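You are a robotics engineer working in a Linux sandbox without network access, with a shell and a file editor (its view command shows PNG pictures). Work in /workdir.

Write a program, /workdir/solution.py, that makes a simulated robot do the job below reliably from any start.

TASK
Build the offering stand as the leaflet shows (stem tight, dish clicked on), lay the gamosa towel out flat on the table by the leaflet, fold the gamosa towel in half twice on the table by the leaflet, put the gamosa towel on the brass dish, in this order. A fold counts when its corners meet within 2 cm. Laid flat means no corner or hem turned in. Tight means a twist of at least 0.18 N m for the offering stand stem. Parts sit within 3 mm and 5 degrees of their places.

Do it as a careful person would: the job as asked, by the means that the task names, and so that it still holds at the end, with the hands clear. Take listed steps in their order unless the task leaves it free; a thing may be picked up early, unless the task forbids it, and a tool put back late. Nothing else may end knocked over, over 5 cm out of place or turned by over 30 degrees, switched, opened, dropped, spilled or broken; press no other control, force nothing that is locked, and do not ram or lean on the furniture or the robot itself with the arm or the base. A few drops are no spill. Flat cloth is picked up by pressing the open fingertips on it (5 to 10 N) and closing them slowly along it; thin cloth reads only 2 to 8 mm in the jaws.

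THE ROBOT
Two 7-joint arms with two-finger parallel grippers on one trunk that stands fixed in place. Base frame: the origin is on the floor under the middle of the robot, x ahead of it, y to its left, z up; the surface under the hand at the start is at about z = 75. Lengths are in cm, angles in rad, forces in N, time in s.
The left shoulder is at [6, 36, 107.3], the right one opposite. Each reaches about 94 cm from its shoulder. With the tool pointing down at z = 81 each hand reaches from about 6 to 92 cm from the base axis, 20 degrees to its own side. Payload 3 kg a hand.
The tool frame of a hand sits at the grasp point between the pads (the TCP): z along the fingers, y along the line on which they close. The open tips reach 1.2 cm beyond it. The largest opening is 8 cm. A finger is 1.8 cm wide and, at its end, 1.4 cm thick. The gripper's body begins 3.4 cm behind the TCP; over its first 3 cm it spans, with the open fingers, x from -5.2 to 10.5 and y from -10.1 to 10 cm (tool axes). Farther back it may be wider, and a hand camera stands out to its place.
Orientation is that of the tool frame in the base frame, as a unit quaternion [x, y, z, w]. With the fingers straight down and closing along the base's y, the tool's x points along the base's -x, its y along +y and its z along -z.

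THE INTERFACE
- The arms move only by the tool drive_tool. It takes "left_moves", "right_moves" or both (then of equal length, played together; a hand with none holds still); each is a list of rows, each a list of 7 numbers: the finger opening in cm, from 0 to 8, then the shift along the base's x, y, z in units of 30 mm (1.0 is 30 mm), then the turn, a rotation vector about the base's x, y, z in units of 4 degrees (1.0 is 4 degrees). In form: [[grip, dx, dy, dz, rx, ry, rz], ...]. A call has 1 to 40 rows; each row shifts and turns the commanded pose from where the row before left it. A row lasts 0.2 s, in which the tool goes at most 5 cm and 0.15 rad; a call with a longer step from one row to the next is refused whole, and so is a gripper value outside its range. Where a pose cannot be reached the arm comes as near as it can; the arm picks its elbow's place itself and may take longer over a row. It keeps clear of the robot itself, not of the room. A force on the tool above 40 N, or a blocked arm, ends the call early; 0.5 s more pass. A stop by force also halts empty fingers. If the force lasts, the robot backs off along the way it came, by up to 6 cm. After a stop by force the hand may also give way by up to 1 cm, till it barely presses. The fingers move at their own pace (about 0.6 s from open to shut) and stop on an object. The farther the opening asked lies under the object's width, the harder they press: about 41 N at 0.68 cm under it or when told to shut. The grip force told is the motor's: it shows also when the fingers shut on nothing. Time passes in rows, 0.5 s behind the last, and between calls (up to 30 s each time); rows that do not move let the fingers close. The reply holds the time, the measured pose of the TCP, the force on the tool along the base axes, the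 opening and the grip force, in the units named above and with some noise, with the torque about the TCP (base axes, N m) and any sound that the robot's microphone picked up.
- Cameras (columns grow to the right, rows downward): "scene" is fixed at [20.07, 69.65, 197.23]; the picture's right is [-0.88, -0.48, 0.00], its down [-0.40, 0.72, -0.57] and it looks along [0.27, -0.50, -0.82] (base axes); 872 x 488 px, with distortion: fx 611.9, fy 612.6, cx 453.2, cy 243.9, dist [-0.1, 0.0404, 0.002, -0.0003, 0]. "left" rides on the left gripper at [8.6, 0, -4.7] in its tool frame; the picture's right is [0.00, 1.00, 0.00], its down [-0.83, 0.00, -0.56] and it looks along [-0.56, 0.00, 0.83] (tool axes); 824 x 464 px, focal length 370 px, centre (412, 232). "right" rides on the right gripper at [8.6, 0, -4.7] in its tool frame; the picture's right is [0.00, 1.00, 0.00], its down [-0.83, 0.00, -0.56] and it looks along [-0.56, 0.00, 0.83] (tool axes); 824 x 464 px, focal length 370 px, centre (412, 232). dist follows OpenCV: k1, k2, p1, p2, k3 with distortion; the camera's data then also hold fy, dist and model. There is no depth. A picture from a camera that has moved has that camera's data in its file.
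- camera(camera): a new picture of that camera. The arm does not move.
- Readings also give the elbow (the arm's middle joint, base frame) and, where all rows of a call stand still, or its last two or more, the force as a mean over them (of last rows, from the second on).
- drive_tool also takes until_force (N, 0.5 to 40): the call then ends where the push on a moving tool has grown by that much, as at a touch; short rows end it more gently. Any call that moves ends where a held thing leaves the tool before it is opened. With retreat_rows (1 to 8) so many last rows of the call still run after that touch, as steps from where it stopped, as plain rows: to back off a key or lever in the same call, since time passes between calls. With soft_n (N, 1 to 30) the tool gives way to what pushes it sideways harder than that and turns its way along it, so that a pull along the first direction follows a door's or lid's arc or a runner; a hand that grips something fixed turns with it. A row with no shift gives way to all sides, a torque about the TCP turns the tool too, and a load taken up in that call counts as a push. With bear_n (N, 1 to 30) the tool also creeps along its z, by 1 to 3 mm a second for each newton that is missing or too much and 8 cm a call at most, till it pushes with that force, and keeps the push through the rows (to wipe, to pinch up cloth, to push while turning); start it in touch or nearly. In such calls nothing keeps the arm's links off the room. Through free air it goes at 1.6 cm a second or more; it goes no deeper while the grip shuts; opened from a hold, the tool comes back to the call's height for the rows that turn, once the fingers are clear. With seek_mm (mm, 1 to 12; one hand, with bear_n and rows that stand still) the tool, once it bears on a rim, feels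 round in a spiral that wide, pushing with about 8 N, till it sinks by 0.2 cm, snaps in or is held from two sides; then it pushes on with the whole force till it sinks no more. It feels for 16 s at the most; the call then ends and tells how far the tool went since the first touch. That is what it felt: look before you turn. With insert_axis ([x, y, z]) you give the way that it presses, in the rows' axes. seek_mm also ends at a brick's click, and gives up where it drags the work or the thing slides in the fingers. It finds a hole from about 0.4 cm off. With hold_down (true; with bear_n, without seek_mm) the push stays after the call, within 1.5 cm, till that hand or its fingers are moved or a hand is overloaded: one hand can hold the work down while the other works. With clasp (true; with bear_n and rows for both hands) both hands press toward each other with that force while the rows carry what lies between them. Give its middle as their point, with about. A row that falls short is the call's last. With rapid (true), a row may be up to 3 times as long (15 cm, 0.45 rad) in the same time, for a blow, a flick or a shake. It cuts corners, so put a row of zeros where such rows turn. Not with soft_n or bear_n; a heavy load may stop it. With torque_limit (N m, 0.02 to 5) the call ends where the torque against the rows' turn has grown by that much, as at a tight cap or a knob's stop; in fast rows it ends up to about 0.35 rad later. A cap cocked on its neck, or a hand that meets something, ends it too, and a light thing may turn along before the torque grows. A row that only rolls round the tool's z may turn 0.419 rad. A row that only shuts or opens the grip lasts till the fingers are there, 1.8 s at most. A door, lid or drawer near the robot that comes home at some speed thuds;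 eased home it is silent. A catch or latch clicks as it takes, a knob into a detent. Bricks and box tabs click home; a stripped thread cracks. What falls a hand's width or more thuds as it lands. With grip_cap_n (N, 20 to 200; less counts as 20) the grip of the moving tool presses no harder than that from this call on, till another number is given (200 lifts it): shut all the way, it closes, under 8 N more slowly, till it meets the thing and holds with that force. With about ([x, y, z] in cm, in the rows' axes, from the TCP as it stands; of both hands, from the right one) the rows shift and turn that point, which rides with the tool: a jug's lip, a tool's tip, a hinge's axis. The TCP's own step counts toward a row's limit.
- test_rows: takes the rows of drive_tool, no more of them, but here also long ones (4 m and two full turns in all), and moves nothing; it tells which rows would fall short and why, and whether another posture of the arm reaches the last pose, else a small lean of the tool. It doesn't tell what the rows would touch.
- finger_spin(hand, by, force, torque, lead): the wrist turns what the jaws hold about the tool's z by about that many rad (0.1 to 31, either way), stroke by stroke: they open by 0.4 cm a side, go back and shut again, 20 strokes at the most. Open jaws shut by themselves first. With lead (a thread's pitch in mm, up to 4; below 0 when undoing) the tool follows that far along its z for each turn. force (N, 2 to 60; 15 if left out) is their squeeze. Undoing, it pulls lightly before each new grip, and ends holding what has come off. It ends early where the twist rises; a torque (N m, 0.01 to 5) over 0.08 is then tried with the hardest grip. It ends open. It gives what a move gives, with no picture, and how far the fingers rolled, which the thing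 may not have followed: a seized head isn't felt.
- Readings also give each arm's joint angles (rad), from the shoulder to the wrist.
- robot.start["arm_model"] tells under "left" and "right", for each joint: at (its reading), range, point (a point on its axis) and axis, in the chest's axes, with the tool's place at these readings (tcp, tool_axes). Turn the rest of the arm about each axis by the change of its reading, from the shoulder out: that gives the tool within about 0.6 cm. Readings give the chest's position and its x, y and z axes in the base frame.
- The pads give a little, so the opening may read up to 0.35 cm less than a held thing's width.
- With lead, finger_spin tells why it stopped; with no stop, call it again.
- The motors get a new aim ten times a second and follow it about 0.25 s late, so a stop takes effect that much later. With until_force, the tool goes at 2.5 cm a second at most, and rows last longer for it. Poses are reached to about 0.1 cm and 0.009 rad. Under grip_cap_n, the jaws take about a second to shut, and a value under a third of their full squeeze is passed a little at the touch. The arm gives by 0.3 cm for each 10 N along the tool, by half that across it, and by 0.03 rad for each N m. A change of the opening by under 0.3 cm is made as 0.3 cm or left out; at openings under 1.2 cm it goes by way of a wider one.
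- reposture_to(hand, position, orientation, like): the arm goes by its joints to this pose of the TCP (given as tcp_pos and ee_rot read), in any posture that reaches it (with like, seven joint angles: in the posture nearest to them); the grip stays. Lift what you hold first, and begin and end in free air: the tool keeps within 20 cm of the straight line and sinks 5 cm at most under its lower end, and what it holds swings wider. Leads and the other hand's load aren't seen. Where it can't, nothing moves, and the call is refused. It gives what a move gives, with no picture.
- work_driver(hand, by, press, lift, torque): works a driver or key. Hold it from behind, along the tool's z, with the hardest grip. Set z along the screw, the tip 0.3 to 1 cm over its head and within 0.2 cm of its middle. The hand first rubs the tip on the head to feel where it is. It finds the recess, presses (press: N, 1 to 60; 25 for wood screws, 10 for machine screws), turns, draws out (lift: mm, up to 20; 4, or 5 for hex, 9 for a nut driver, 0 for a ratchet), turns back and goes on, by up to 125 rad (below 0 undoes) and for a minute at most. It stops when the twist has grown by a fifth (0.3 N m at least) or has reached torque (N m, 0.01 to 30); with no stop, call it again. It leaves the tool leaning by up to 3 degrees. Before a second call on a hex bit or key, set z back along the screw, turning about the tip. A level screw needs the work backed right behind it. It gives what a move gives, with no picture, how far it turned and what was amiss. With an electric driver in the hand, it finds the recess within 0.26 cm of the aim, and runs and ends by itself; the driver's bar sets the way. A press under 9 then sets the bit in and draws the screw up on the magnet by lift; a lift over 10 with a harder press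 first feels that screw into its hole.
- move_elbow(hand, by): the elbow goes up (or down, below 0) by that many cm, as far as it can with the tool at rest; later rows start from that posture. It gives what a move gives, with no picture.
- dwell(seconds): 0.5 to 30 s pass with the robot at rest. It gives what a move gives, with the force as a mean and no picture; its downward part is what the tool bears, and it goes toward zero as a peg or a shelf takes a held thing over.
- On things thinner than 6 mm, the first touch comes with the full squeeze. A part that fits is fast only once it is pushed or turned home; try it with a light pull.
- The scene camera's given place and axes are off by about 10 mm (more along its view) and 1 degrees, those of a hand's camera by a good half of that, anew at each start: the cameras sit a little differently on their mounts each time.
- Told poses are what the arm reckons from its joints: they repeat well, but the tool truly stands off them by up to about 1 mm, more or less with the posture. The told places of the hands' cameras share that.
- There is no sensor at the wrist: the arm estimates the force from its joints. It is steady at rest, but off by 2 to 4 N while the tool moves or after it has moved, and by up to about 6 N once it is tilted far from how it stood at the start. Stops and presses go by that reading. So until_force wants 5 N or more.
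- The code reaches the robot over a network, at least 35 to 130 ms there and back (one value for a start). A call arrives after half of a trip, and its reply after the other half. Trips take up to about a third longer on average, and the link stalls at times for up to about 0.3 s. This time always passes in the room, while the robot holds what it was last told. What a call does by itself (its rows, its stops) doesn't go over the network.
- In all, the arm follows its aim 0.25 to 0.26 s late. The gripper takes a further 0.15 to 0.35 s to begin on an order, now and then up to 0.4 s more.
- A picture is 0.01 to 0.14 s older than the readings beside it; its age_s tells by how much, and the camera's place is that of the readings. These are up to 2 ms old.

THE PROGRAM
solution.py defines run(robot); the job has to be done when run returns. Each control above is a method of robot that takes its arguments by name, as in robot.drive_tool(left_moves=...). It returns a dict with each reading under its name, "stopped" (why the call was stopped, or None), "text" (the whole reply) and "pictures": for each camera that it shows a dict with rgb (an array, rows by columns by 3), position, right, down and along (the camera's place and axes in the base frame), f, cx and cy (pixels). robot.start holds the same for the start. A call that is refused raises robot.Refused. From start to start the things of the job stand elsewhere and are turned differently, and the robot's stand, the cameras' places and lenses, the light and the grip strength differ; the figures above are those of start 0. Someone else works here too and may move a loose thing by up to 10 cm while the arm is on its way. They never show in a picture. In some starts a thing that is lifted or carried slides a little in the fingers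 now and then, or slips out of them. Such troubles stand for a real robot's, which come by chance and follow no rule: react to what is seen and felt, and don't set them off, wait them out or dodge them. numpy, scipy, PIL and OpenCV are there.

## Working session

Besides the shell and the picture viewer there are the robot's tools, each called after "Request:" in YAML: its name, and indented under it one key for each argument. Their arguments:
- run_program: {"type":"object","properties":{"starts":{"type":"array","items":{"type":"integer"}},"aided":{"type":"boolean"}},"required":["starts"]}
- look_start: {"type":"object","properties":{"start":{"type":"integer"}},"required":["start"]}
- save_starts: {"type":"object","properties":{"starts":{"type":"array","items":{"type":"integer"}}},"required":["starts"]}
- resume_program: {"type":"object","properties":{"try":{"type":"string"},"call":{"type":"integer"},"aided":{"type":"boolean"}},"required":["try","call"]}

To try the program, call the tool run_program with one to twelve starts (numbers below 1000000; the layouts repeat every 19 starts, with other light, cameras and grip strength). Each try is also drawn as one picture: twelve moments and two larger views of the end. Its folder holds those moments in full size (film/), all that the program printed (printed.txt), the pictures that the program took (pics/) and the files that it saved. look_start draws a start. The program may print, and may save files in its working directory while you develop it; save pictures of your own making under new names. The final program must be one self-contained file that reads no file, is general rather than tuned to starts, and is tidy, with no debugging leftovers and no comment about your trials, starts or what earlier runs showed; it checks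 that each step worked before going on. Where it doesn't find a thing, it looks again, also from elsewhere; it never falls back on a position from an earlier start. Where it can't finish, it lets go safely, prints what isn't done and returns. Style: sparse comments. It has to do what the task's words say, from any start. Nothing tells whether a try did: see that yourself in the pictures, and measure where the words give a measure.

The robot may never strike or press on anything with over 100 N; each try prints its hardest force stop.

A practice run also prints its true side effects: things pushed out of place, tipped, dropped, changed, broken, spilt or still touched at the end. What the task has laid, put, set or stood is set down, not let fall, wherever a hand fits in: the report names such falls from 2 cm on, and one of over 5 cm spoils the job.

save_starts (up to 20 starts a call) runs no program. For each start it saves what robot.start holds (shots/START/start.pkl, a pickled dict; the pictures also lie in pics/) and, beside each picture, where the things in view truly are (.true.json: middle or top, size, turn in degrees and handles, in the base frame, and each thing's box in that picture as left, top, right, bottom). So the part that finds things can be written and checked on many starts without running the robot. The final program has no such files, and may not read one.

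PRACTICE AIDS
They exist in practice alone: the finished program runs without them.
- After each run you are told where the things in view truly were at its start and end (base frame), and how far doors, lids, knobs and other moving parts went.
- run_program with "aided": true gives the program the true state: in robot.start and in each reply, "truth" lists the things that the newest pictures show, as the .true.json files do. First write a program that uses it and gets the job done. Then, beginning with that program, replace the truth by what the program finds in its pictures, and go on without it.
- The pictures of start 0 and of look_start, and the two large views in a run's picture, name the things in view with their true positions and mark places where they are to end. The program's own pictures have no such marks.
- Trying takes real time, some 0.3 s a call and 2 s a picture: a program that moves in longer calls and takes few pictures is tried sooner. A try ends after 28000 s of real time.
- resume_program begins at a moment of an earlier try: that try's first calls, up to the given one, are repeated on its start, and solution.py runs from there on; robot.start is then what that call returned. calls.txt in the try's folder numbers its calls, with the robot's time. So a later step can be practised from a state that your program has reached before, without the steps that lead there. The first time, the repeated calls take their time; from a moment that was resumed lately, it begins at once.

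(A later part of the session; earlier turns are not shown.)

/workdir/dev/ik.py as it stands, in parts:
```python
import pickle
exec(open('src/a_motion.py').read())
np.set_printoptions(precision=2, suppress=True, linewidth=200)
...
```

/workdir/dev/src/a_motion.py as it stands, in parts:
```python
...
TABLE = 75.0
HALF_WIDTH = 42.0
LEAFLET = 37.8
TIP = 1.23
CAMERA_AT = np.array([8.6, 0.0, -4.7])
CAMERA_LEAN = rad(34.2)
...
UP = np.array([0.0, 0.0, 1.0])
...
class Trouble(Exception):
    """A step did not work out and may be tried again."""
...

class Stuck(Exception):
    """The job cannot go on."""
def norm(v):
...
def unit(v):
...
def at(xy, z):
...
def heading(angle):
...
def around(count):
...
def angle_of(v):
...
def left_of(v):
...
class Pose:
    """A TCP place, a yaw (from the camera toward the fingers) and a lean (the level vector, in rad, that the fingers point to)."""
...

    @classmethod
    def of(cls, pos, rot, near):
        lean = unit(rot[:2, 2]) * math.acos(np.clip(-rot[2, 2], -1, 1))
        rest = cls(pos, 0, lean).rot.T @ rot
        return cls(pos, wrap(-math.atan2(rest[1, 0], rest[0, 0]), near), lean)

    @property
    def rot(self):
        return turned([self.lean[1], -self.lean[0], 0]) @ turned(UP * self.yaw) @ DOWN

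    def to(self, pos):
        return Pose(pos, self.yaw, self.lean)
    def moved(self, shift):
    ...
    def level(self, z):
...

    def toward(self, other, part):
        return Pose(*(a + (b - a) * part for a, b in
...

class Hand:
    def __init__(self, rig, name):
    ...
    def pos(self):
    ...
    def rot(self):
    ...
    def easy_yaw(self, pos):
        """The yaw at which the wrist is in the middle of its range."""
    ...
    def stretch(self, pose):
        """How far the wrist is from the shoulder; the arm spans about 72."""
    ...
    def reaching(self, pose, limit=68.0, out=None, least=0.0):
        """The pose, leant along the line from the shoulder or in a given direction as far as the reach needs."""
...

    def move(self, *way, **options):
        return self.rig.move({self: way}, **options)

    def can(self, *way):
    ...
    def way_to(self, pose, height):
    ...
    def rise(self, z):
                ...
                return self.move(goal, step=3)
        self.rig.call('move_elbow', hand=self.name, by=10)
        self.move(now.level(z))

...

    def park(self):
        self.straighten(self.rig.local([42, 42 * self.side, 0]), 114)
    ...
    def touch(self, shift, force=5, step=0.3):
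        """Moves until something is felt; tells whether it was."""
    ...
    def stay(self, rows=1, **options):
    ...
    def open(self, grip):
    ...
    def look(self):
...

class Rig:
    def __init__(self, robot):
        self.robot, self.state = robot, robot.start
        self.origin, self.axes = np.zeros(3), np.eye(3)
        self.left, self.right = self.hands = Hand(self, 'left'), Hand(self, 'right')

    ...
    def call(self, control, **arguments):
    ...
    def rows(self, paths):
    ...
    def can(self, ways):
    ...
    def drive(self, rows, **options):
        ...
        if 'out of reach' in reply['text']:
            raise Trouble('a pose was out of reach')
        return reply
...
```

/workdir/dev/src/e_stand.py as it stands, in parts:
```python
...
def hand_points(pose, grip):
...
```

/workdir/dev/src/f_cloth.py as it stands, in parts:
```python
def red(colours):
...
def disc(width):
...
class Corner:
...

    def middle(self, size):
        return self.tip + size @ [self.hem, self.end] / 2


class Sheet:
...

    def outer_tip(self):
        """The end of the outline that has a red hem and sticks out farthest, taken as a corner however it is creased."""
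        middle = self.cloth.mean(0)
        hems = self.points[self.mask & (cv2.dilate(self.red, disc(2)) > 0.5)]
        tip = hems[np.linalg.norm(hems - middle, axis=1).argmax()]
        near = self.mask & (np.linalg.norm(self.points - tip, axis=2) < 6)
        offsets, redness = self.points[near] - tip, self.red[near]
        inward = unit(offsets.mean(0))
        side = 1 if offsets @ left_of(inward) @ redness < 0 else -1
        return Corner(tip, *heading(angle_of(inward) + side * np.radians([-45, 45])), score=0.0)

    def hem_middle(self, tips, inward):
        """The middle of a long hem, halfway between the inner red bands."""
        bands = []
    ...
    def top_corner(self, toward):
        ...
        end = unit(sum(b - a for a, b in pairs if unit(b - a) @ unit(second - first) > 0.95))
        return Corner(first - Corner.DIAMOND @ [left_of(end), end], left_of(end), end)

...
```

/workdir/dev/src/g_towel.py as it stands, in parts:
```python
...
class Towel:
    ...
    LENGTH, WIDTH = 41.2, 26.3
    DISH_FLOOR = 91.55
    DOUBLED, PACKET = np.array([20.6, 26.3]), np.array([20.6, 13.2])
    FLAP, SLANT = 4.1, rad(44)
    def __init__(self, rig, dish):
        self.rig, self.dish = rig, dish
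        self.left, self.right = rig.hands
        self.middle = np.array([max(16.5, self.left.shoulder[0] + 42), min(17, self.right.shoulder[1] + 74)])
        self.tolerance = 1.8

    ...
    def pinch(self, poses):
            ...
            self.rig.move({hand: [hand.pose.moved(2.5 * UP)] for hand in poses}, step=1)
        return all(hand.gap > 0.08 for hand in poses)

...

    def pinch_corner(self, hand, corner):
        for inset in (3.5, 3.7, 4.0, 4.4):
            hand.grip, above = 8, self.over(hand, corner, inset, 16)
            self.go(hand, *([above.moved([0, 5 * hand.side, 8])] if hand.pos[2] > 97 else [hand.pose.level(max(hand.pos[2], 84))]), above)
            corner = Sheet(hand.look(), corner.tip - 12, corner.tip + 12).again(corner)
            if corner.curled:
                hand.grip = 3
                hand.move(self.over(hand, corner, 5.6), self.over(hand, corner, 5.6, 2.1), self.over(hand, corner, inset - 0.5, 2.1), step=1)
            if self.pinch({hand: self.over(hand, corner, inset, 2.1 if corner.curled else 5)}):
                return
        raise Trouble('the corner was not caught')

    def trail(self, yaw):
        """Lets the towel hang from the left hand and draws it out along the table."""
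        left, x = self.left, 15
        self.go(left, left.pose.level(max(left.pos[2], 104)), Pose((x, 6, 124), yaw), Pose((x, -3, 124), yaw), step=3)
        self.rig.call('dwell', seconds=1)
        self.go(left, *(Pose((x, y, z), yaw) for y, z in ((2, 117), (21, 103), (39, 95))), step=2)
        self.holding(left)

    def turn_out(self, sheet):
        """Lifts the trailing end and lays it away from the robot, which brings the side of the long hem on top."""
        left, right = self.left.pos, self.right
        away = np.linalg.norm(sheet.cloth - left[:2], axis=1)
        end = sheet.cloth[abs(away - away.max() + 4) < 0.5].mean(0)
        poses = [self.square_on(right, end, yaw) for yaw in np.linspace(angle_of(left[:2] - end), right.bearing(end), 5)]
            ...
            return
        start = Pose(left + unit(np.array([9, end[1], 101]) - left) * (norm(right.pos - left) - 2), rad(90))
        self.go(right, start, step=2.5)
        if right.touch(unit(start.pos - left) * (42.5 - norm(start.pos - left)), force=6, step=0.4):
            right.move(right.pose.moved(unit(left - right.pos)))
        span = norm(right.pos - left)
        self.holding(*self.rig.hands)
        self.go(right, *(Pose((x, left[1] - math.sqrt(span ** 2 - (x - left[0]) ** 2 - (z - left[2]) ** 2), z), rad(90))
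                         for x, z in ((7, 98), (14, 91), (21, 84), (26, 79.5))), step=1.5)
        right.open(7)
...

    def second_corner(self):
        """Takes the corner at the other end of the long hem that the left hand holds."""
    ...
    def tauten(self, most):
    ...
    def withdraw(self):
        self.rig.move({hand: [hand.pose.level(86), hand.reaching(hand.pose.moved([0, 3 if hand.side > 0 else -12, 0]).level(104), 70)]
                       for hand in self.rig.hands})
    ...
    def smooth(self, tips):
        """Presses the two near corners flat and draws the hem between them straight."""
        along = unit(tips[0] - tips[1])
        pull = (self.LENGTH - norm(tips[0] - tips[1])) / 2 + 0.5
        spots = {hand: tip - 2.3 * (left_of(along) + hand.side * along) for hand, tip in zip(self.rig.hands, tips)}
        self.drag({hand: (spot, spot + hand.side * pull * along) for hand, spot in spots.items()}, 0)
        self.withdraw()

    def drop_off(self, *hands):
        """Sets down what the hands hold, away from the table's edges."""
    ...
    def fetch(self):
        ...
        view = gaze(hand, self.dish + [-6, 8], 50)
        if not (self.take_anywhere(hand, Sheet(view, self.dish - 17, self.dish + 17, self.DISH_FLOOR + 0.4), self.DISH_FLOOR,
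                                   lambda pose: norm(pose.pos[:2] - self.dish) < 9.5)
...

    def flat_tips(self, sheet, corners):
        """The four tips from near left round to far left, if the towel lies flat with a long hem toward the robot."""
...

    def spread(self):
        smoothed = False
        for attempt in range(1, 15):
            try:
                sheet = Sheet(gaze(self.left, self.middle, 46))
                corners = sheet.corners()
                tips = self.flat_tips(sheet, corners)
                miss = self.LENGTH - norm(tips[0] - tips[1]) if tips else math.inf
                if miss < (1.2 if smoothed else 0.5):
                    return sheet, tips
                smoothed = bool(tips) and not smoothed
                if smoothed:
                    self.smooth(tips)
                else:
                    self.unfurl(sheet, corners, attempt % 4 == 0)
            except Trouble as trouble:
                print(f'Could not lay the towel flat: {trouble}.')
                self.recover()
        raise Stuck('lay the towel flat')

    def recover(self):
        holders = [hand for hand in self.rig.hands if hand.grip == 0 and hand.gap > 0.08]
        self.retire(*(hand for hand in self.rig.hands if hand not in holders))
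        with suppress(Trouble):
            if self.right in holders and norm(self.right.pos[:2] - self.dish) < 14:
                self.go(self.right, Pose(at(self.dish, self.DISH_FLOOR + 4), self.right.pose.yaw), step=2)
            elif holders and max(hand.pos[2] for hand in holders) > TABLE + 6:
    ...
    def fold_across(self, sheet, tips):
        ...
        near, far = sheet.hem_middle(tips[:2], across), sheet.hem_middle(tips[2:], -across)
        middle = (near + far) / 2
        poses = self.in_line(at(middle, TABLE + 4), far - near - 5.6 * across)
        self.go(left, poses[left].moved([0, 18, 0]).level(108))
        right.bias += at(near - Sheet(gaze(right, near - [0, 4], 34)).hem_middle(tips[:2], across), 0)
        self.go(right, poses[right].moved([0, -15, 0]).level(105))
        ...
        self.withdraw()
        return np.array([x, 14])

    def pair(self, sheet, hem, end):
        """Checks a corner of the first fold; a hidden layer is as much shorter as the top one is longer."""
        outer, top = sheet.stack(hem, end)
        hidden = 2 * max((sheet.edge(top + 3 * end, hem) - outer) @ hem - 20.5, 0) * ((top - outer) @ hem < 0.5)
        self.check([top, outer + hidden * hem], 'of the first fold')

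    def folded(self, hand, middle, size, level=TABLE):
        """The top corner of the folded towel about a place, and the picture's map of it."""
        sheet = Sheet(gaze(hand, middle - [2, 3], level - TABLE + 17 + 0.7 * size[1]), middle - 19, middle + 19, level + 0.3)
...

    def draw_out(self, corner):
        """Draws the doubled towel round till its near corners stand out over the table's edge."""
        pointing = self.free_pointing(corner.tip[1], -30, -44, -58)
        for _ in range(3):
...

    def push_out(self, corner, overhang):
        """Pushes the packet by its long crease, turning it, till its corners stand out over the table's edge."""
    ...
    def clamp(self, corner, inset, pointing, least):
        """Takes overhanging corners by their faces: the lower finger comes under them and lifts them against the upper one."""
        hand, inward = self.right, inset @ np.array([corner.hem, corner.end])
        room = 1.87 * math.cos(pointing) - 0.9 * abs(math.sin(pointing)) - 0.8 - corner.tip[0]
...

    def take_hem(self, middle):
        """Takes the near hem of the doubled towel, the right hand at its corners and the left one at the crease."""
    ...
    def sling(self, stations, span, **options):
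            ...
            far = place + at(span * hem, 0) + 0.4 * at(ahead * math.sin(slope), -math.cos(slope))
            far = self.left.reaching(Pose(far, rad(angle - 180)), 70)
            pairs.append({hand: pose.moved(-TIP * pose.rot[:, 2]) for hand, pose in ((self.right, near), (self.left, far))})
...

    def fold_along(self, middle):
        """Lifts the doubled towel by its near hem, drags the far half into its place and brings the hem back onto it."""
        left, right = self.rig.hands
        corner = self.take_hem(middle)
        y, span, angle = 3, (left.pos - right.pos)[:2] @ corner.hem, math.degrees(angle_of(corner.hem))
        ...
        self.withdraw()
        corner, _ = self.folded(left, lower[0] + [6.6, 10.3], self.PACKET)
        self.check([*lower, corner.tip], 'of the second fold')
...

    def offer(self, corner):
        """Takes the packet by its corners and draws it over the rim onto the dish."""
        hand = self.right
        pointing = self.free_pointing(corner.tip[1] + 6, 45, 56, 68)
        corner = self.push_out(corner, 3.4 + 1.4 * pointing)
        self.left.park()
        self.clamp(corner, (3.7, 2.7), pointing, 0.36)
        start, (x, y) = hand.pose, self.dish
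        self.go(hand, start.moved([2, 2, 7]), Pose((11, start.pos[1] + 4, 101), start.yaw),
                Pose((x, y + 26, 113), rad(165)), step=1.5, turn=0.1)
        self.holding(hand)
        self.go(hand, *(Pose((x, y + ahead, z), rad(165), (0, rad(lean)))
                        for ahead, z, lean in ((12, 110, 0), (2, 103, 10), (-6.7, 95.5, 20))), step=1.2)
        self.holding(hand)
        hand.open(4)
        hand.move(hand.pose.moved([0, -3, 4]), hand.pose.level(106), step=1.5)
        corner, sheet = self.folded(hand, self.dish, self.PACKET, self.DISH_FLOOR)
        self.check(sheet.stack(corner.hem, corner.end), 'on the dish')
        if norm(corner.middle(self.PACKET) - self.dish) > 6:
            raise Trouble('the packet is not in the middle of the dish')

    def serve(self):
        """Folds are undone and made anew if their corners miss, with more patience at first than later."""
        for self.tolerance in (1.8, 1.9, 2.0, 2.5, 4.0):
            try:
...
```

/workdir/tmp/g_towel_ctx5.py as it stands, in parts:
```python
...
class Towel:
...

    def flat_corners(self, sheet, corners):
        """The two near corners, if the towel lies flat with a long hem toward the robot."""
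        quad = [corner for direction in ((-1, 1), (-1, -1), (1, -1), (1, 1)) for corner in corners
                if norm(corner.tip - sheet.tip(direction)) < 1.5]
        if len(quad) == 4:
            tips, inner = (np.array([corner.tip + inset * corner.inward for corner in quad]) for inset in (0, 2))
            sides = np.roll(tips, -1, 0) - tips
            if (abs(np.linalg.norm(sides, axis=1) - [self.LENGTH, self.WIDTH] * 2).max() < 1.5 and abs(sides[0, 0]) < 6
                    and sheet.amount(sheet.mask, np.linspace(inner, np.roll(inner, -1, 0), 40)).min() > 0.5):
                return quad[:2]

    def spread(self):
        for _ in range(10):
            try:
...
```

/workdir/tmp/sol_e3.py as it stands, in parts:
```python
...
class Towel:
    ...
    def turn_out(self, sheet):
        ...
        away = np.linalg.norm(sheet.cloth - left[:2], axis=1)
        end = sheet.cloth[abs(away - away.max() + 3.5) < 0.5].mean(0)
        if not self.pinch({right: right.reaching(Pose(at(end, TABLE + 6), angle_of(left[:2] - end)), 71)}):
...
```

View /workdir/tmp/a.png

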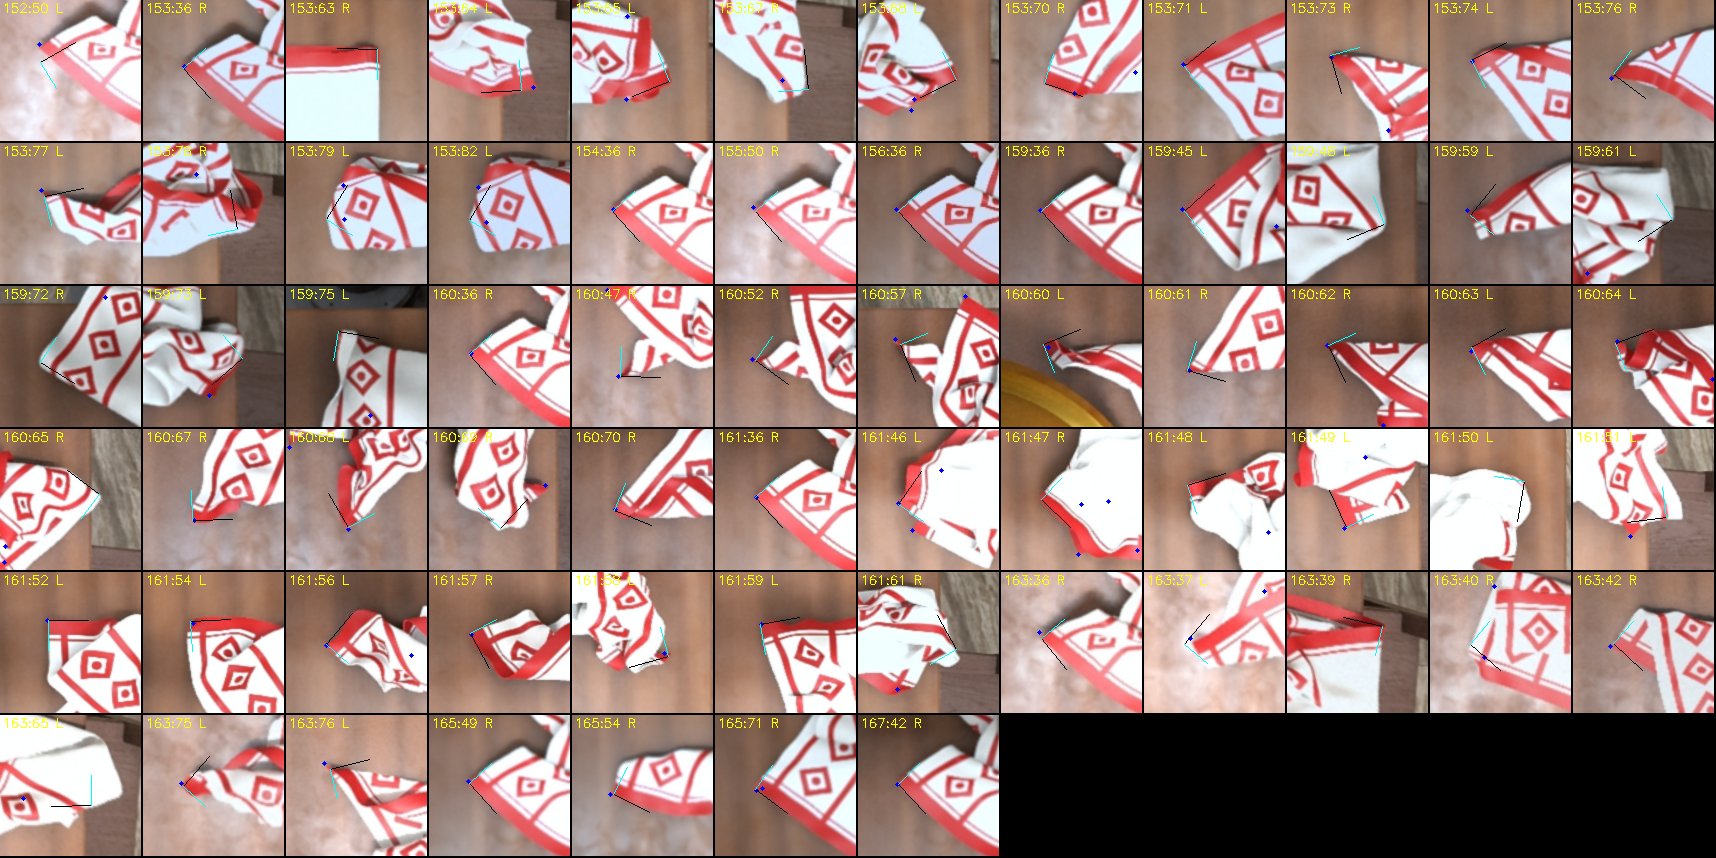

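```bash
cd /workdir/dev; cp src/g_towel.py ../tmp/g_towel_124.py; python3 - <<'E'
from sub import *
s=open('src/a_motion.py').read()
s=rep(s,'''class Stuck(Exception):''','''class Short(Trouble):
    """The arm could not reach a pose."""


class Stuck(Exception):''')
s=rep(s,"raise Trouble('a pose was out of reach')","raise Short('a pose was out of reach')")
s=rep(s,'''    def park(self):''','''    def flare(self):
        """Brings the elbow up and a little outward, where it is clear of the other arm."""
        for by in (30, -3):
            with suppress(Trouble):
                self.rig.call('move_elbow', hand=self.name, by=by)

    def park(self):''')
s=rep(s,'''        self.rig.call('move_elbow', hand=self.name, by=10)
        self.move(now.level(z))''','''        self.move(now.level(z))''')
s=rep(s,"        self.origin, self.axes = np.zeros(3), np.eye(3)\n","        self.origin, self.axes, self.dish = np.zeros(3), np.eye(3), None\n")
s=sub('move',"@@",s[:s.index('class Rig')]).replace("@@","""    def move(self, *way, **options):
        return self.rig.move({self: way}, **options)""")+sub('move','''
    def headroom(self, hand, pose):
        """How far a hand in a pose stays from the finished stand's dish."""
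        wrist = np.vstack([pose.pos + at(6 * around(8), -back) @ pose.rot.T for back in range(10, 26, 5)])
        points = np.vstack([hand_points(pose, hand.grip), wrist])
        radius, z = np.linalg.norm(points[:, :2] - self.dish, axis=1), points[:, 2]
        return np.max([radius - DISH_RADIUS, z - np.interp(radius, (14, 15.4), (DISH_FLOOR - 2, DISH_FLOOR + 2)), 89 - z], 0).min()

    def move(self, ways, step=4.0, turn=0.14, retries=2, **options):
        paths = self.paths(ways, step, turn)
        for hand, path in paths.items():
            if self.dish is not None and min(self.headroom(hand, pose) for pose in path) < min(self.headroom(hand, path[0]) - 0.1, 0.5):
                raise Trouble('the way would graze the dish')
        for first in range(0, len(path) - 1, 40):
            part = {hand: path[first:first + 41] for hand, path in paths.items()}
            for hand, path in part.items():
                hand.yaw = (min(pose.yaw for pose in path) + max(pose.yaw for pose in path)) / 2
            try:
                reply = self.drive(self.rows(part), **options)
            except Short:
                misses = sum(np.array([pose.distance(hand.pose) for pose in path]) for hand, path in paths.items())
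                if misses[-1] < 0.8:
                    return self.state
                if not retries:
                    raise
                for hand in self.hands:
                    hand.flare()
                rest = min(first + misses[first:first + 41].argmin() + 1, len(misses) - 1)
                return self.move({hand: path[rest:] for hand, path in paths.items()}, step, turn, retries - 1, **options)
            if reply['stopped']:
                break
        return reply
''',s[s.index('class Rig'):])
s=rep(s,'''    def toward(self, other, part):''','''    def distance(self, other):
        return norm(other.pos - self.pos) + 10 * (abs(other.yaw - self.yaw) + norm(other.lean - self.lean))

    def toward(self, other, part):''')
s=rep(s,"TIP = 1.23\n","DISH_RADIUS, DISH_FLOOR = 16.3, 91.55\nTIP = 1.23\n")
e=open('src/e_stand.py').read()
m=re.search(r'def hand_points.*?\n\n\n',e,re.S); e=e.replace(m.group(0),'')
s=rep(s,'class Hand:',m.group(0)+'class Hand:')
open('src/a_motion.py','w').write(s); open('src/e_stand.py','w').write(e)

s=open('src/f_cloth.py').read()
s=sub('outer_tip','''
    def outer_tip(self):
        """The end of the red hem that sticks out farthest, taken as a corner however it is creased."""
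        hems = self.points[cv2.morphologyEx((self.mask & (self.red > 0.5)).astype(np.uint8), cv2.MORPH_OPEN, disc(0.75)) > 0]
        if not len(hems):
            return []
        tip = hems[(np.linalg.norm(hems - self.cloth.mean(0), axis=1) - 0.25 * hems[:, 1]).argmax()]
        near = self.mask & (np.linalg.norm(self.points - tip, axis=2) < 6)
        offsets = self.points[near] - tip
        inward = unit(offsets.mean(0))
        side = 1 if offsets @ left_of(inward) @ self.red[near] < 0 else -1
        return [Corner(tip, *heading(angle_of(inward) + side * np.radians([-45, 45])), score=0.0)]
''',s)
open('src/f_cloth.py','w').write(s)

s=open('src/g_towel.py').read()
s=s.replace("    DISH_FLOOR = 91.55\n","").replace("self.DISH_FLOOR","DISH_FLOOR")
s=rep(s,"        self.rig, self.dish = rig, dish\n","        self.rig, self.dish = rig, dish\n        rig.dish = dish\n")
s=sub('in_line','''
    def in_line(self, middle, apart, splay=rad(10)):
        """Poses for the right hand and the left one beyond it, leaning so as to keep the wrists apart."""
        out = unit(apart)
        far = self.left.reaching(Pose(middle + at(apart, 0) / 2, angle_of(out), (0, -splay)), 70, out)
        near = self.right.reaching(Pose(middle - at(apart, 0) / 2, far.yaw, (far.lean @ out + rad(18)) * out + (0, splay / 2)), 70.5)
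        return {self.right: near, self.left: far}
''',s)
s=rep(s,"return all(hand.gap > 0.08 for hand in poses)","return all(hand.gap > 0.13 for hand in poses)")
s=sub('fits','''
    def clear(self, pose):
        """Whether a hand on the table under a pose stays clear of the leaflet and the dish."""
        points = hand_points(pose.level(TABLE + TIP), 5)
        return ((points[:, 0] < LEAFLET - 1 + 0.3 * (points[:, 2] - TABLE)).all()
                and np.linalg.norm(points[:, :2] - self.dish, axis=1).min() > DISH_RADIUS + 1.2)

    def fits(self, hand, pose):
        """Whether a hand can pinch the cloth under a pose."""
        return (pose.pos[0] > 2.5 and abs(pose.pos[1]) < HALF_WIDTH - 2.5 and 20 < hand.stretch(pose.level(TABLE + TIP)) < 71
                and norm(pose.lean) < rad(32) and self.clear(pose))
''',s)
s=sub('pinch_corner','''
    def pinch_corner(self, hand, corner):
        """Takes a corner after a close look, and tells whether that showed it lying flat.

        A corner that slid aside in a failed pinch was touched by one finger only, so the hand then rolls toward the other.
        """
        roll = np.zeros(2)
        for inset in (3.5, 3.7, 4.0, 4.4):
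            hand.grip, above = 8, self.over(hand, corner, inset, 16)
            self.go(hand, *([above.moved([0, 5 * hand.side, 8])] if hand.pos[2] > 97 else [hand.pose.level(max(hand.pos[2], 84))]), above)
            if corner.score:
                before, corner = corner, Sheet(hand.look(), corner.tip - 12, corner.tip + 12).again(corner)
                slid = (corner.tip - before.tip) @ left_of(corner.inward)
                roll -= rad(2.5) * np.sign(slid) * left_of(corner.inward) * (inset > 3.5 and abs(slid) > 1)
            if corner.curled:
                hand.grip = 3
                hand.move(self.over(hand, corner, 5.6), self.over(hand, corner, 5.6, 2.1), self.over(hand, corner, inset - 0.5, 2.1), step=1)
            pose = self.over(hand, corner, inset, 2.1 if corner.curled else 5)
            if self.pinch({hand: Pose(pose.pos, pose.yaw, pose.lean + roll)}):
                return not corner.curled
            if not corner.score:
                break
        raise Trouble('the corner was not caught')
''',s)
s=sub('trail','''
    def trail(self, yaw, *way):
        """Lets the towel hang from the left hand and draws it out along the table, through places given as y and z."""
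        left, x = self.left, 15
        self.go(left, left.pose.level(max(left.pos[2], 104)), Pose((x, 6, 124), yaw), Pose((x, -3, 124), yaw), step=3)
        self.rig.call('dwell', seconds=1)
        self.go(left, *(Pose((x, y, z), yaw) for y, z in ((2, 117), *way)), step=2)
        self.holding(left)
''',s)
s=rep(s,"""        start = Pose(left + unit(np.array([9, end[1], 101]) - left) * (norm(right.pos - left) - 2), rad(90))
""","""        span = norm(right.pos - left)
        if left[1] < self.dish[1] + 70.5:
            self.left.move(self.left.pose.to((left[0], self.dish[1] + 70.5, left[2])), right.pose ...)
""") if False else s
s=rep(s,"away.max() + 4) < 0.5]","away.max() + 3.5) < 0.5]")
s=sub('second_corner','''
    def second_corner(self, yaw):
        """Takes the corner at the other end of the long hem that the left hand holds; tells whether it lay flat."""
        self.trail(yaw, (21, 103), (max(39, self.dish[1] + 69), 95))
        for turns_left in (2, 1, 0):
            sheet = Sheet(gaze(self.right, np.array([16, 13]), 34, rad(70)))
            for corner in sheet.corners() + sheet.curled_corners(self.left.pos[:2], -1):
                toward = self.left.pos - at(corner.tip, TABLE)
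                if corner.side < 0 and 26 < norm(toward) < 37 and corner.hem @ unit(toward[:2]) > 0.7:
                    return self.pinch_corner(self.right, corner)
            if turns_left:
                self.turn_out(sheet)
        raise Trouble('no second corner showed')
''',s)
s=rep(s,"hand.pose.moved([0, 3 if hand.side > 0 else -12, 0]).level(104), 70)]","hand.pose.moved([0, 3 if hand.side > 0 else -9, 0]).level(104), 70)]")
s=sub('lay','''
    def lay(self, sure):
        """Lays the towel down till the held hem is past the table's edge, where its pleats fall open, and slides it back.

        A towel that may be held amiss could slide off there, and is let go on the table.
        """
        hands, y = self.rig.hands, self.middle[1] + 1
        far = next((x for x in np.arange(34.5, 24, -1.5)
                    if all(norm(hand.reaching(Pose((x, y + 19 * hand.side, 103), 0), 70).lean) < rad(46) for hand in hands)), 24)
        self.carry([(self.middle[0], y + 2, 106)], min(norm(self.left.pos - self.right.pos) - 2, 33), step=2.5)
        span = self.tauten(39.5) - 0.6
        sure = sure and 33 < span < 38.5 and max(hand.gap for hand in hands) < 0.38
        near = -4 if sure else 6
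        self.carry([(far, y, 103.2)], span, step=2)
        self.rig.call('dwell', seconds=1)
        self.carry([(far + part * (near - far), y, z) for part, z in ((0.2, 99.8), (0.84, 80.5), (1, 78.5))], span, step=1.5)
        self.let_go()
        if sure:
            self.drag({hand: (np.array([12.5, y + 14 * hand.side]), self.middle + [8, 1 + 14.3 * hand.side]) for hand in hands}, 4.4)
        self.withdraw()
''',s)
s=rep(s,'''    def drop_off(self''','''    def unbend(self, corner):
        """Sweeps a dog-ear outward with a fingertip and presses it flat."""
        options = [(hand, hand.reaching(Pose(at(corner.tip, TABLE + 3), hand.easy_yaw(corner.tip) + rad(turn))))
                   for hand in self.rig.hands for turn in (0, 30, -30, 60, -60, 90, -90)]
        hand, pose = min(options, key=lambda option: norm(option[1].lean) + 2 * (not self.clear(option[1])))
        inner, outer, press = (pose.moved(at(inset * corner.inward - TIP * pose.rot[:2, 2], 0)) for inset in (5.5, -1, 1.6))
        hand.grip = 0
        self.go(hand, *hand.way_to(inner, max(hand.pos[2], 83)))
        hand.touch(-4 * UP)
        z = hand.pos[2] + 0.45
        hand.move(inner.level(z), outer.level(z), outer, press, step=1)
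        hand.touch(-4 * UP, force=8)
        hand.stay(4)
        hand.park()

    def drop_off(self''')
s=sub('shuffle','''
    def shuffle(self, sheet, corners, attempt):
        """Draws the towel out anew, so that other corners may show."""
        if corners and attempt % 5:
            self.pinch_corner(self.left, corners[0])
        elif not self.take_anywhere(self.left, sheet, TABLE, lambda pose: self.fits(self.left, pose)):
            return self.fetch()
        self.trail(rad((0, -90, -180)[attempt % 3]), (21, 100), (37, 79.5))
        self.let_go()
''',s)
s=sub('unfurl','''
    def unfurl(self, sheet, corners, attempt, afresh):
        """Takes the two corners of a long hem and lays the towel out by them; tells whether they lay side by side."""
        known = corners + sheet.hem_corners((-1, 0) if afresh else (1, 0))
        known += [tip for tip in sheet.outer_tip() if all(norm(tip.tip - corner.tip) > 4 for corner in known)]
        lefts, rights = ([corner for corner in known if corner.side == hand.side and self.fits(hand, self.over(hand, corner))] for hand in self.rig.hands)
        pairs = [(a, b) for a in lefts for b in rights if 28 < a.tip[1] - b.tip[1] < 44 and not afresh
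                 and min(a.hem @ unit(b.tip - a.tip), b.hem @ unit(a.tip - b.tip)) > 0.8]
        if pairs:
            for hand, corner in zip(self.rig.hands, pairs[0]):
                self.pinch_corner(hand, corner)
            self.lay(True)
        elif lefts:
            first = max(lefts, key=lambda corner: corner.tip[0]) if afresh else lefts[0]
            self.pinch_corner(self.left, first)
            self.lay(self.second_corner(rad((0, 30, -30)[attempt % 3])) and first.score > 0)
        else:
            self.shuffle(sheet, [corner for corner in known if self.fits(self.left, self.over(self.left, corner))], attempt)
        return bool(pairs)
''',s)
s=sub('flat_tips','''
    def flat_corners(self, sheet, corners):
        """The four corners from near left round to far left, if the towel lies flat with a long hem toward the robot."""
        quad = [corner for direction in ((-1, 1), (-1, -1), (1, -1), (1, 1)) for corner in corners
                if norm(corner.tip - sheet.tip(direction)) < 1.5]
        if len(quad) == 4:
            tips, inner = (np.array([corner.tip + inset * corner.inward for corner in quad]) for inset in (0, 2))
            sides = np.roll(tips, -1, 0) - tips
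            if ((abs(np.linalg.norm(sides, axis=1) - [self.LENGTH, self.WIDTH] * 2) < [3.5, 1.5, 1.5, 1.5]).all() and abs(sides[0, 0]) < 6
                    and sheet.amount(sheet.mask, np.linspace(inner, np.roll(inner, -1, 0), 40)).min() > 0.5):
                return quad
        return []
''',s)
s=sub('spread','''
    def spread(self):
        smoothed = relaid = False
        for attempt in range(18):
            try:
                sheet = Sheet(gaze(self.left, self.middle - [1, 0], 48), (-4, -14))
                corners = sheet.corners()
                quad = self.flat_corners(sheet, corners)
                tips = [corner.tip for corner in quad]
                miss = self.LENGTH - norm(tips[0] - tips[1]) if quad else math.inf
                ears = [corner for corner in quad if not smoothed and sheet.bluntness(corner) > corner.score - 0.42]
                if miss < (1.2 if smoothed else 0.5) and not ears:
                    return sheet, tips
                smoothed = bool(quad) and not smoothed
                for corner in ears:
                    self.unbend(corner)
                if smoothed and miss >= 0.5:
                    self.smooth(tips)
                elif not smoothed:
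                    afresh, relaid = relaid, False
                    relaid = self.unfurl(sheet, corners, attempt, afresh)
            except Trouble as trouble:
                print(f'Could not lay the towel flat: {trouble}.')
                self.recover()
        raise Stuck('lay the towel flat')
''',s)
s=rep(s,'''        middle = (near + far) / 2
        poses = self.in_line(at(middle, TABLE + 4), far - near - 5.6 * across)
        self.go(left, poses[left].moved([0, 18, 0]).level(108))
''','''        along = unit(tips[0] - tips[1])
        middle = (near + far) / 2 - 0.3 * along
        poses = self.in_line(at(middle, TABLE + 4), far - near - 5.6 * across - 0.36 * ((far - near) @ along) * along, 0)
        self.go(left, poses[left].moved([0, 18, 0]).level(108))
        left.flare()
''')
s=sub('folded','''
    def folded(self, hand, corner, size, level=TABLE):
        """The top corner of the folded towel where it is expected, and the picture's map of it."""
        middle = corner.middle(size)
        sheet = Sheet(gaze(hand, middle - [2, 3], level - TABLE + 17 + 0.7 * size[1]), middle - 19, middle + 19, level + 0.3)
        return sheet.top_corner(corner.end), sheet
''',s)
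s=sub('draw_out','''
    def draw_out(self, corner, size, press, angle, goal):
        """Draws the folded towel round, pressing at a spot, till its corners stand out over the table's edge."""
        for _ in range(3):
            turn = angle - angle_of(corner.end)
            target = Corner.facing(goal, angle)
            self.drag({self.left: (corner.spot(press), target.spot(press))}, 8, turn)
            self.left.move(self.left.pose.moved(6 * UP))
            corner, sheet = self.folded(self.left, target, size)
            if abs(corner.tip[0] - goal[0]) < 0.8 and abs(angle - angle_of(corner.end)) < rad(12):
                return corner, sheet
        raise Trouble('the towel did not slide to the edge')
''',s)
s=sub('push_out','',s)
s=sub('free_pointing','''
    def free_pointing(self, y):
        """The first direction in which the right hand can point at the table's edge without meeting the robot's body."""
        for pointing in map(rad, (-30, -44, -58)):
            if self.right.can(*self.clamp_way(np.array([-1.8, y]), pointing)):
                break
        return pointing
''',s)
s=rep(s,"hand, inward = self.right, inset @ np.array([corner.hem, corner.end])","hand, inward = self.right, corner.spot(inset) - corner.tip")
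s=sub('take_hem','''
    def take_hem(self, corner):
        """Takes the near hem of the doubled towel, the right hand at its corners and the left one at the crease."""
        corner, sheet = self.folded(self.left, corner, self.DOUBLED)
        self.pair(sheet, corner.hem, -corner.end)
        beyond = self.pair(sheet, corner.hem, corner.end)
        pointing = self.free_pointing(corner.tip[1])
        goal = np.array([0.5 * Corner.facing((0, 0), pointing).spot(beyond)[0] - 3.9, corner.tip[1]])
        corner, sheet = self.draw_out(corner, self.DOUBLED, (8, 16), pointing, goal)
        edge = sheet.edge(corner.spot((17.4, 3)), -corner.end)
        self.go(self.left, Pose(at(edge + [0, 14], 100), rad(-90)))
        self.left.flare()
        self.clamp(corner, (2.4, 2.4), angle_of(corner.end), 0.17)
        self.scoop(edge, corner.end)
        return corner
''',s)
s=sub('pair','''
    def pair(self, sheet, hem, end):
        """Checks a corner of the first fold and tells how far the lower layer shows; if hidden, it is as much shorter as the top one is longer."""
        outer, top = sheet.stack(hem, end)
        hidden = 2 * max((sheet.edge(top + 3 * end, hem) - outer) @ hem - 20.5, 0) * ((top - outer) @ hem < 0.5)
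        self.check([top, outer + hidden * hem], 'of the first fold')
        return np.array([hem, end]) @ (top - outer)
''',s)
s=rep(s,"        return np.array([x, 14])\n","        return Corner.facing((x - self.WIDTH / 2, 4), 0)\n")
s=rep(s,'''    def fold_along(self, middle):''','''    def fold_along(self, corner):''')
s=rep(s,"corner = self.take_hem(middle)","corner = self.take_hem(corner)")
s=rep(s,"self.folded(left, lower[0] + [6.6, 10.3], self.PACKET)","self.folded(left, Corner.facing(lower[0], 0), self.PACKET)")
s=rep(s,"far = self.left.reaching(Pose(far, rad(angle - 180)), 70)","far = self.left.reaching(Pose(far, rad(angle - 180), -rad(5) * hem), 70)")
s=sub('offer','''
    def offer(self, corner):
        """Takes the packet by its corners, lets it hang with its middle under them and draws it over the rim onto the dish."""
        hand, (x, y) = self.right, self.dish
        pointing = self.free_pointing(6)
        corner, _ = self.draw_out(corner, self.PACKET, self.PACKET / 2, rad(-62), np.array([-4.0, 6]))
        self.left.park()
        self.clamp(corner, (3.0, 2.8), pointing, 0.36)
        start, yaw = hand.pose, rad(160)
        tilt = max(angle_of(corner.middle(self.PACKET) - start.pos[:2]) - pointing - rad(25), 0)
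        self.go(hand, start.moved([2, 0, 7]), Pose((9, start.pos[1], 101), start.yaw, -tilt * heading(start.yaw)),
                Pose((x, y + 28, 113), yaw, -tilt * heading(yaw)), step=1.5, turn=0.1)
        self.holding(hand)
        self.go(hand, *(Pose((x, y + ahead, z), yaw - part * tilt, (part - 1) * tilt * heading(yaw) + rad(lean) * heading(yaw - part * tilt - math.pi / 2))
                        for ahead, z, part, lean in ((12, 110, 0, 0), (2, 103, 0.3, 10), (-6.7, 95, 1, 20))), step=1.2)
        self.holding(hand)
        ahead = heading(yaw - tilt - math.pi / 2)
        hand.open(4)
        hand.move(hand.pose.moved(at(-3 * ahead, 4)), hand.pose.level(106), step=1.5)
        corner, sheet = self.folded(hand, Corner.facing((x, y - 12), rad(35)), self.PACKET, DISH_FLOOR)
        self.check(sheet.stack(corner.hem, corner.end), 'on the dish')
        if norm(corner.middle(self.PACKET) - self.dish) > 6:
            raise Trouble('the packet is not in the middle of the dish')
''',s)
s=rep(s,"(1.8, 1.9, 2.0, 2.5, 4.0)","(1.9, 2.0, 2.3, 4.0)")
s=s.replace("self.tolerance = 1.8","self.tolerance = 0")
open('src/g_towel.py','w').write(s)
s=open('src/f_cloth.py').read()
s=rep(s,'''    def middle(self, size):
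        return self.tip + size @ [self.hem, self.end] / 2
''','''    @classmethod
    def facing(cls, tip, angle):
        """A corner of the folded towel, with its end running at an angle and its hem to the left of that."""
        return cls(np.array(tip, float), left_of(heading(angle)), heading(angle))

    def spot(self, insets):
        return self.tip + np.asarray(insets) @ [self.hem, self.end]

    def middle(self, size):
        return self.spot(size / 2)
''')
s=rep(s,"return Corner(first - Corner.DIAMOND @ [left_of(end), end], left_of(end), end)","return Corner.facing(first - Corner.DIAMOND @ [left_of(end), end], angle_of(end))")
open('src/f_cloth.py','w').write(s)
E
grep -n "def move" -A3 src/a_motion.py | head -20; grep -n "def turn_out" -A22 src/g_towel.py
```

```text
110:    def moved(self, shift):
111-        return self.to(self.pos + shift)
112-
113-    def level(self, z):
--
194:    def move(self, *way, **options):
195-        return self.rig.move({self: way}, **options)
196-
197-    def can(self, *way):
--
320:    def move(self, ways, step=4.0, turn=0.14, retries=2, **options):
321-        paths = self.paths(ways, step, turn)
322-        for hand, path in paths.items():
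323-            if self.dish is not None and min(self.headroom(hand, pose) for pose in path) < min(self.headroom(hand, path[0]) - 0.1, 0.5):
122:    def turn_out(self, sheet):
123-        """Lifts the trailing end and lays it away from the robot, which brings the side of the long hem on top."""
124-        left, right = self.left.pos, self.right
125-        away = np.linalg.norm(sheet.cloth - left[:2], axis=1)
126-        end = sheet.cloth[abs(away - away.max() + 3.5) < 0.5].mean(0)
127-        poses = [self.square_on(right, end, yaw) for yaw in np.linspace(angle_of(left[:2] - end), right.bearing(end), 5)]
128-        if not self.pinch({right: min(poses, key=lambda pose: max(norm(pose.lean), rad(15))).level(TABLE + 6)}):
129-            return
130-        start = Pose(left + unit(np.array([9, end[1], 101]) - left) * (norm(right.pos - left) - 2), rad(90))
131-        self.go(right, start, step=2.5)
132-        if right.touch(unit(start.pos - left) * (42.5 - norm(start.pos - left)), force=6, step=0.4):
133-            right.move(right.pose.moved(unit(left - right.pos)))
134-        span = norm(right.pos - left)
135-        self.holding(*self.rig.hands)
136-        self.go(right, *(Pose((x, left[1] - math.sqrt(span ** 2 - (x - left[0]) ** 2 - (z - left[2]) ** 2), z), rad(90))
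137-                         for x, z in ((7, 98), (14, 91), (21, 84), (26, 79.5))), step=1.5)
138-        right.open(7)
139-        right.move(right.pose.level(96))
140-
141-    def second_corner(self, yaw):
142-        """Takes the corner at the other end of the long hem that the left hand holds; tells whether it lay flat."""
143-        self.trail(yaw, (21, 103), (max(39, self.dish[1] + 69), 95))
144-        for turns_left in (2, 1, 0):
```

```bash
cd /workdir/dev; ls; ls src; wc -l src/*.py; cat build.sh
```

```text
base0.py
build.sh
crop.py
e1.py
e10.py
e11.py
e12.py
e13.py
e14.py
e15.py
e16.py
e17.py
e18.py
e19.py
e2.py
e20.py
e21.py
e22.py
e23.py
e24.py
e25.py
e26.py
e27.py
e28.py
e29.py
e3.py
e30.py
e31.py
e32.py
e33.py
e34.py
e35.py
e36.py
e4.py
e5.py
e6.py
e7.py
e8.py
e9.py
ik.py
last.sh
mkres.py
mont.py
offl.py
src
sub.py
t_b.py
t_ba.py
t_cal.py
t_cl2.py
t_cls.py
t_col.py
t_cu.py
t_d157.py
t_d3.py
t_d4.py
t_d5.py
t_dia.py
t_dish.py
t_dish2.py
t_fing.py
t_h.py
t_ik.py
t_j.py
t_l.py
t_m.py
t_o.py
t_parts.py
t_pat.py
t_pat2.py
t_q.py
t_r.py
t_rz.py
t_s.py
t_sh.py
t_st.py
t_tab.py
t_v.py
t_w.py
t_x.py
t_z.py
x_collect.py
x_dry.py
x_dry1.py
x_e1.py
x_e2.py
x_e3.py
x_e4.py
x_full.py
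x_hook.py
x_lay.py
x_once.py
x_res.py
x_res_old.py
x_s.py
x_s1.py
x_scan.py
x_scan2.py
x_snap.py
x_stand.py
x_survey_old.py
x_tow.py
x_v.py
a_motion.py
b_view.py
c_survey.py
d_parts.py
e_stand.py
f_cloth.py
g_towel.py
h_run.py
  343 src/a_motion.py
  160 src/b_view.py
   34 src/c_survey.py
  115 src/d_parts.py
  386 src/e_stand.py
  199 src/f_cloth.py
  529 src/g_towel.py
   16 src/h_run.py
 1782 total
#!/bin/bash
# build.sh [dev files...] : solution.py = src/[a-p]_*.py + dev files
cd /workdir/dev; cat src/[a-p]_*.py > ../solution.py; for f in "$@"; do echo >> ../solution.py; cat $f >> ../solution.py; done; python3 -m py_compile ../solution.py && wc -l ../solution.py
```

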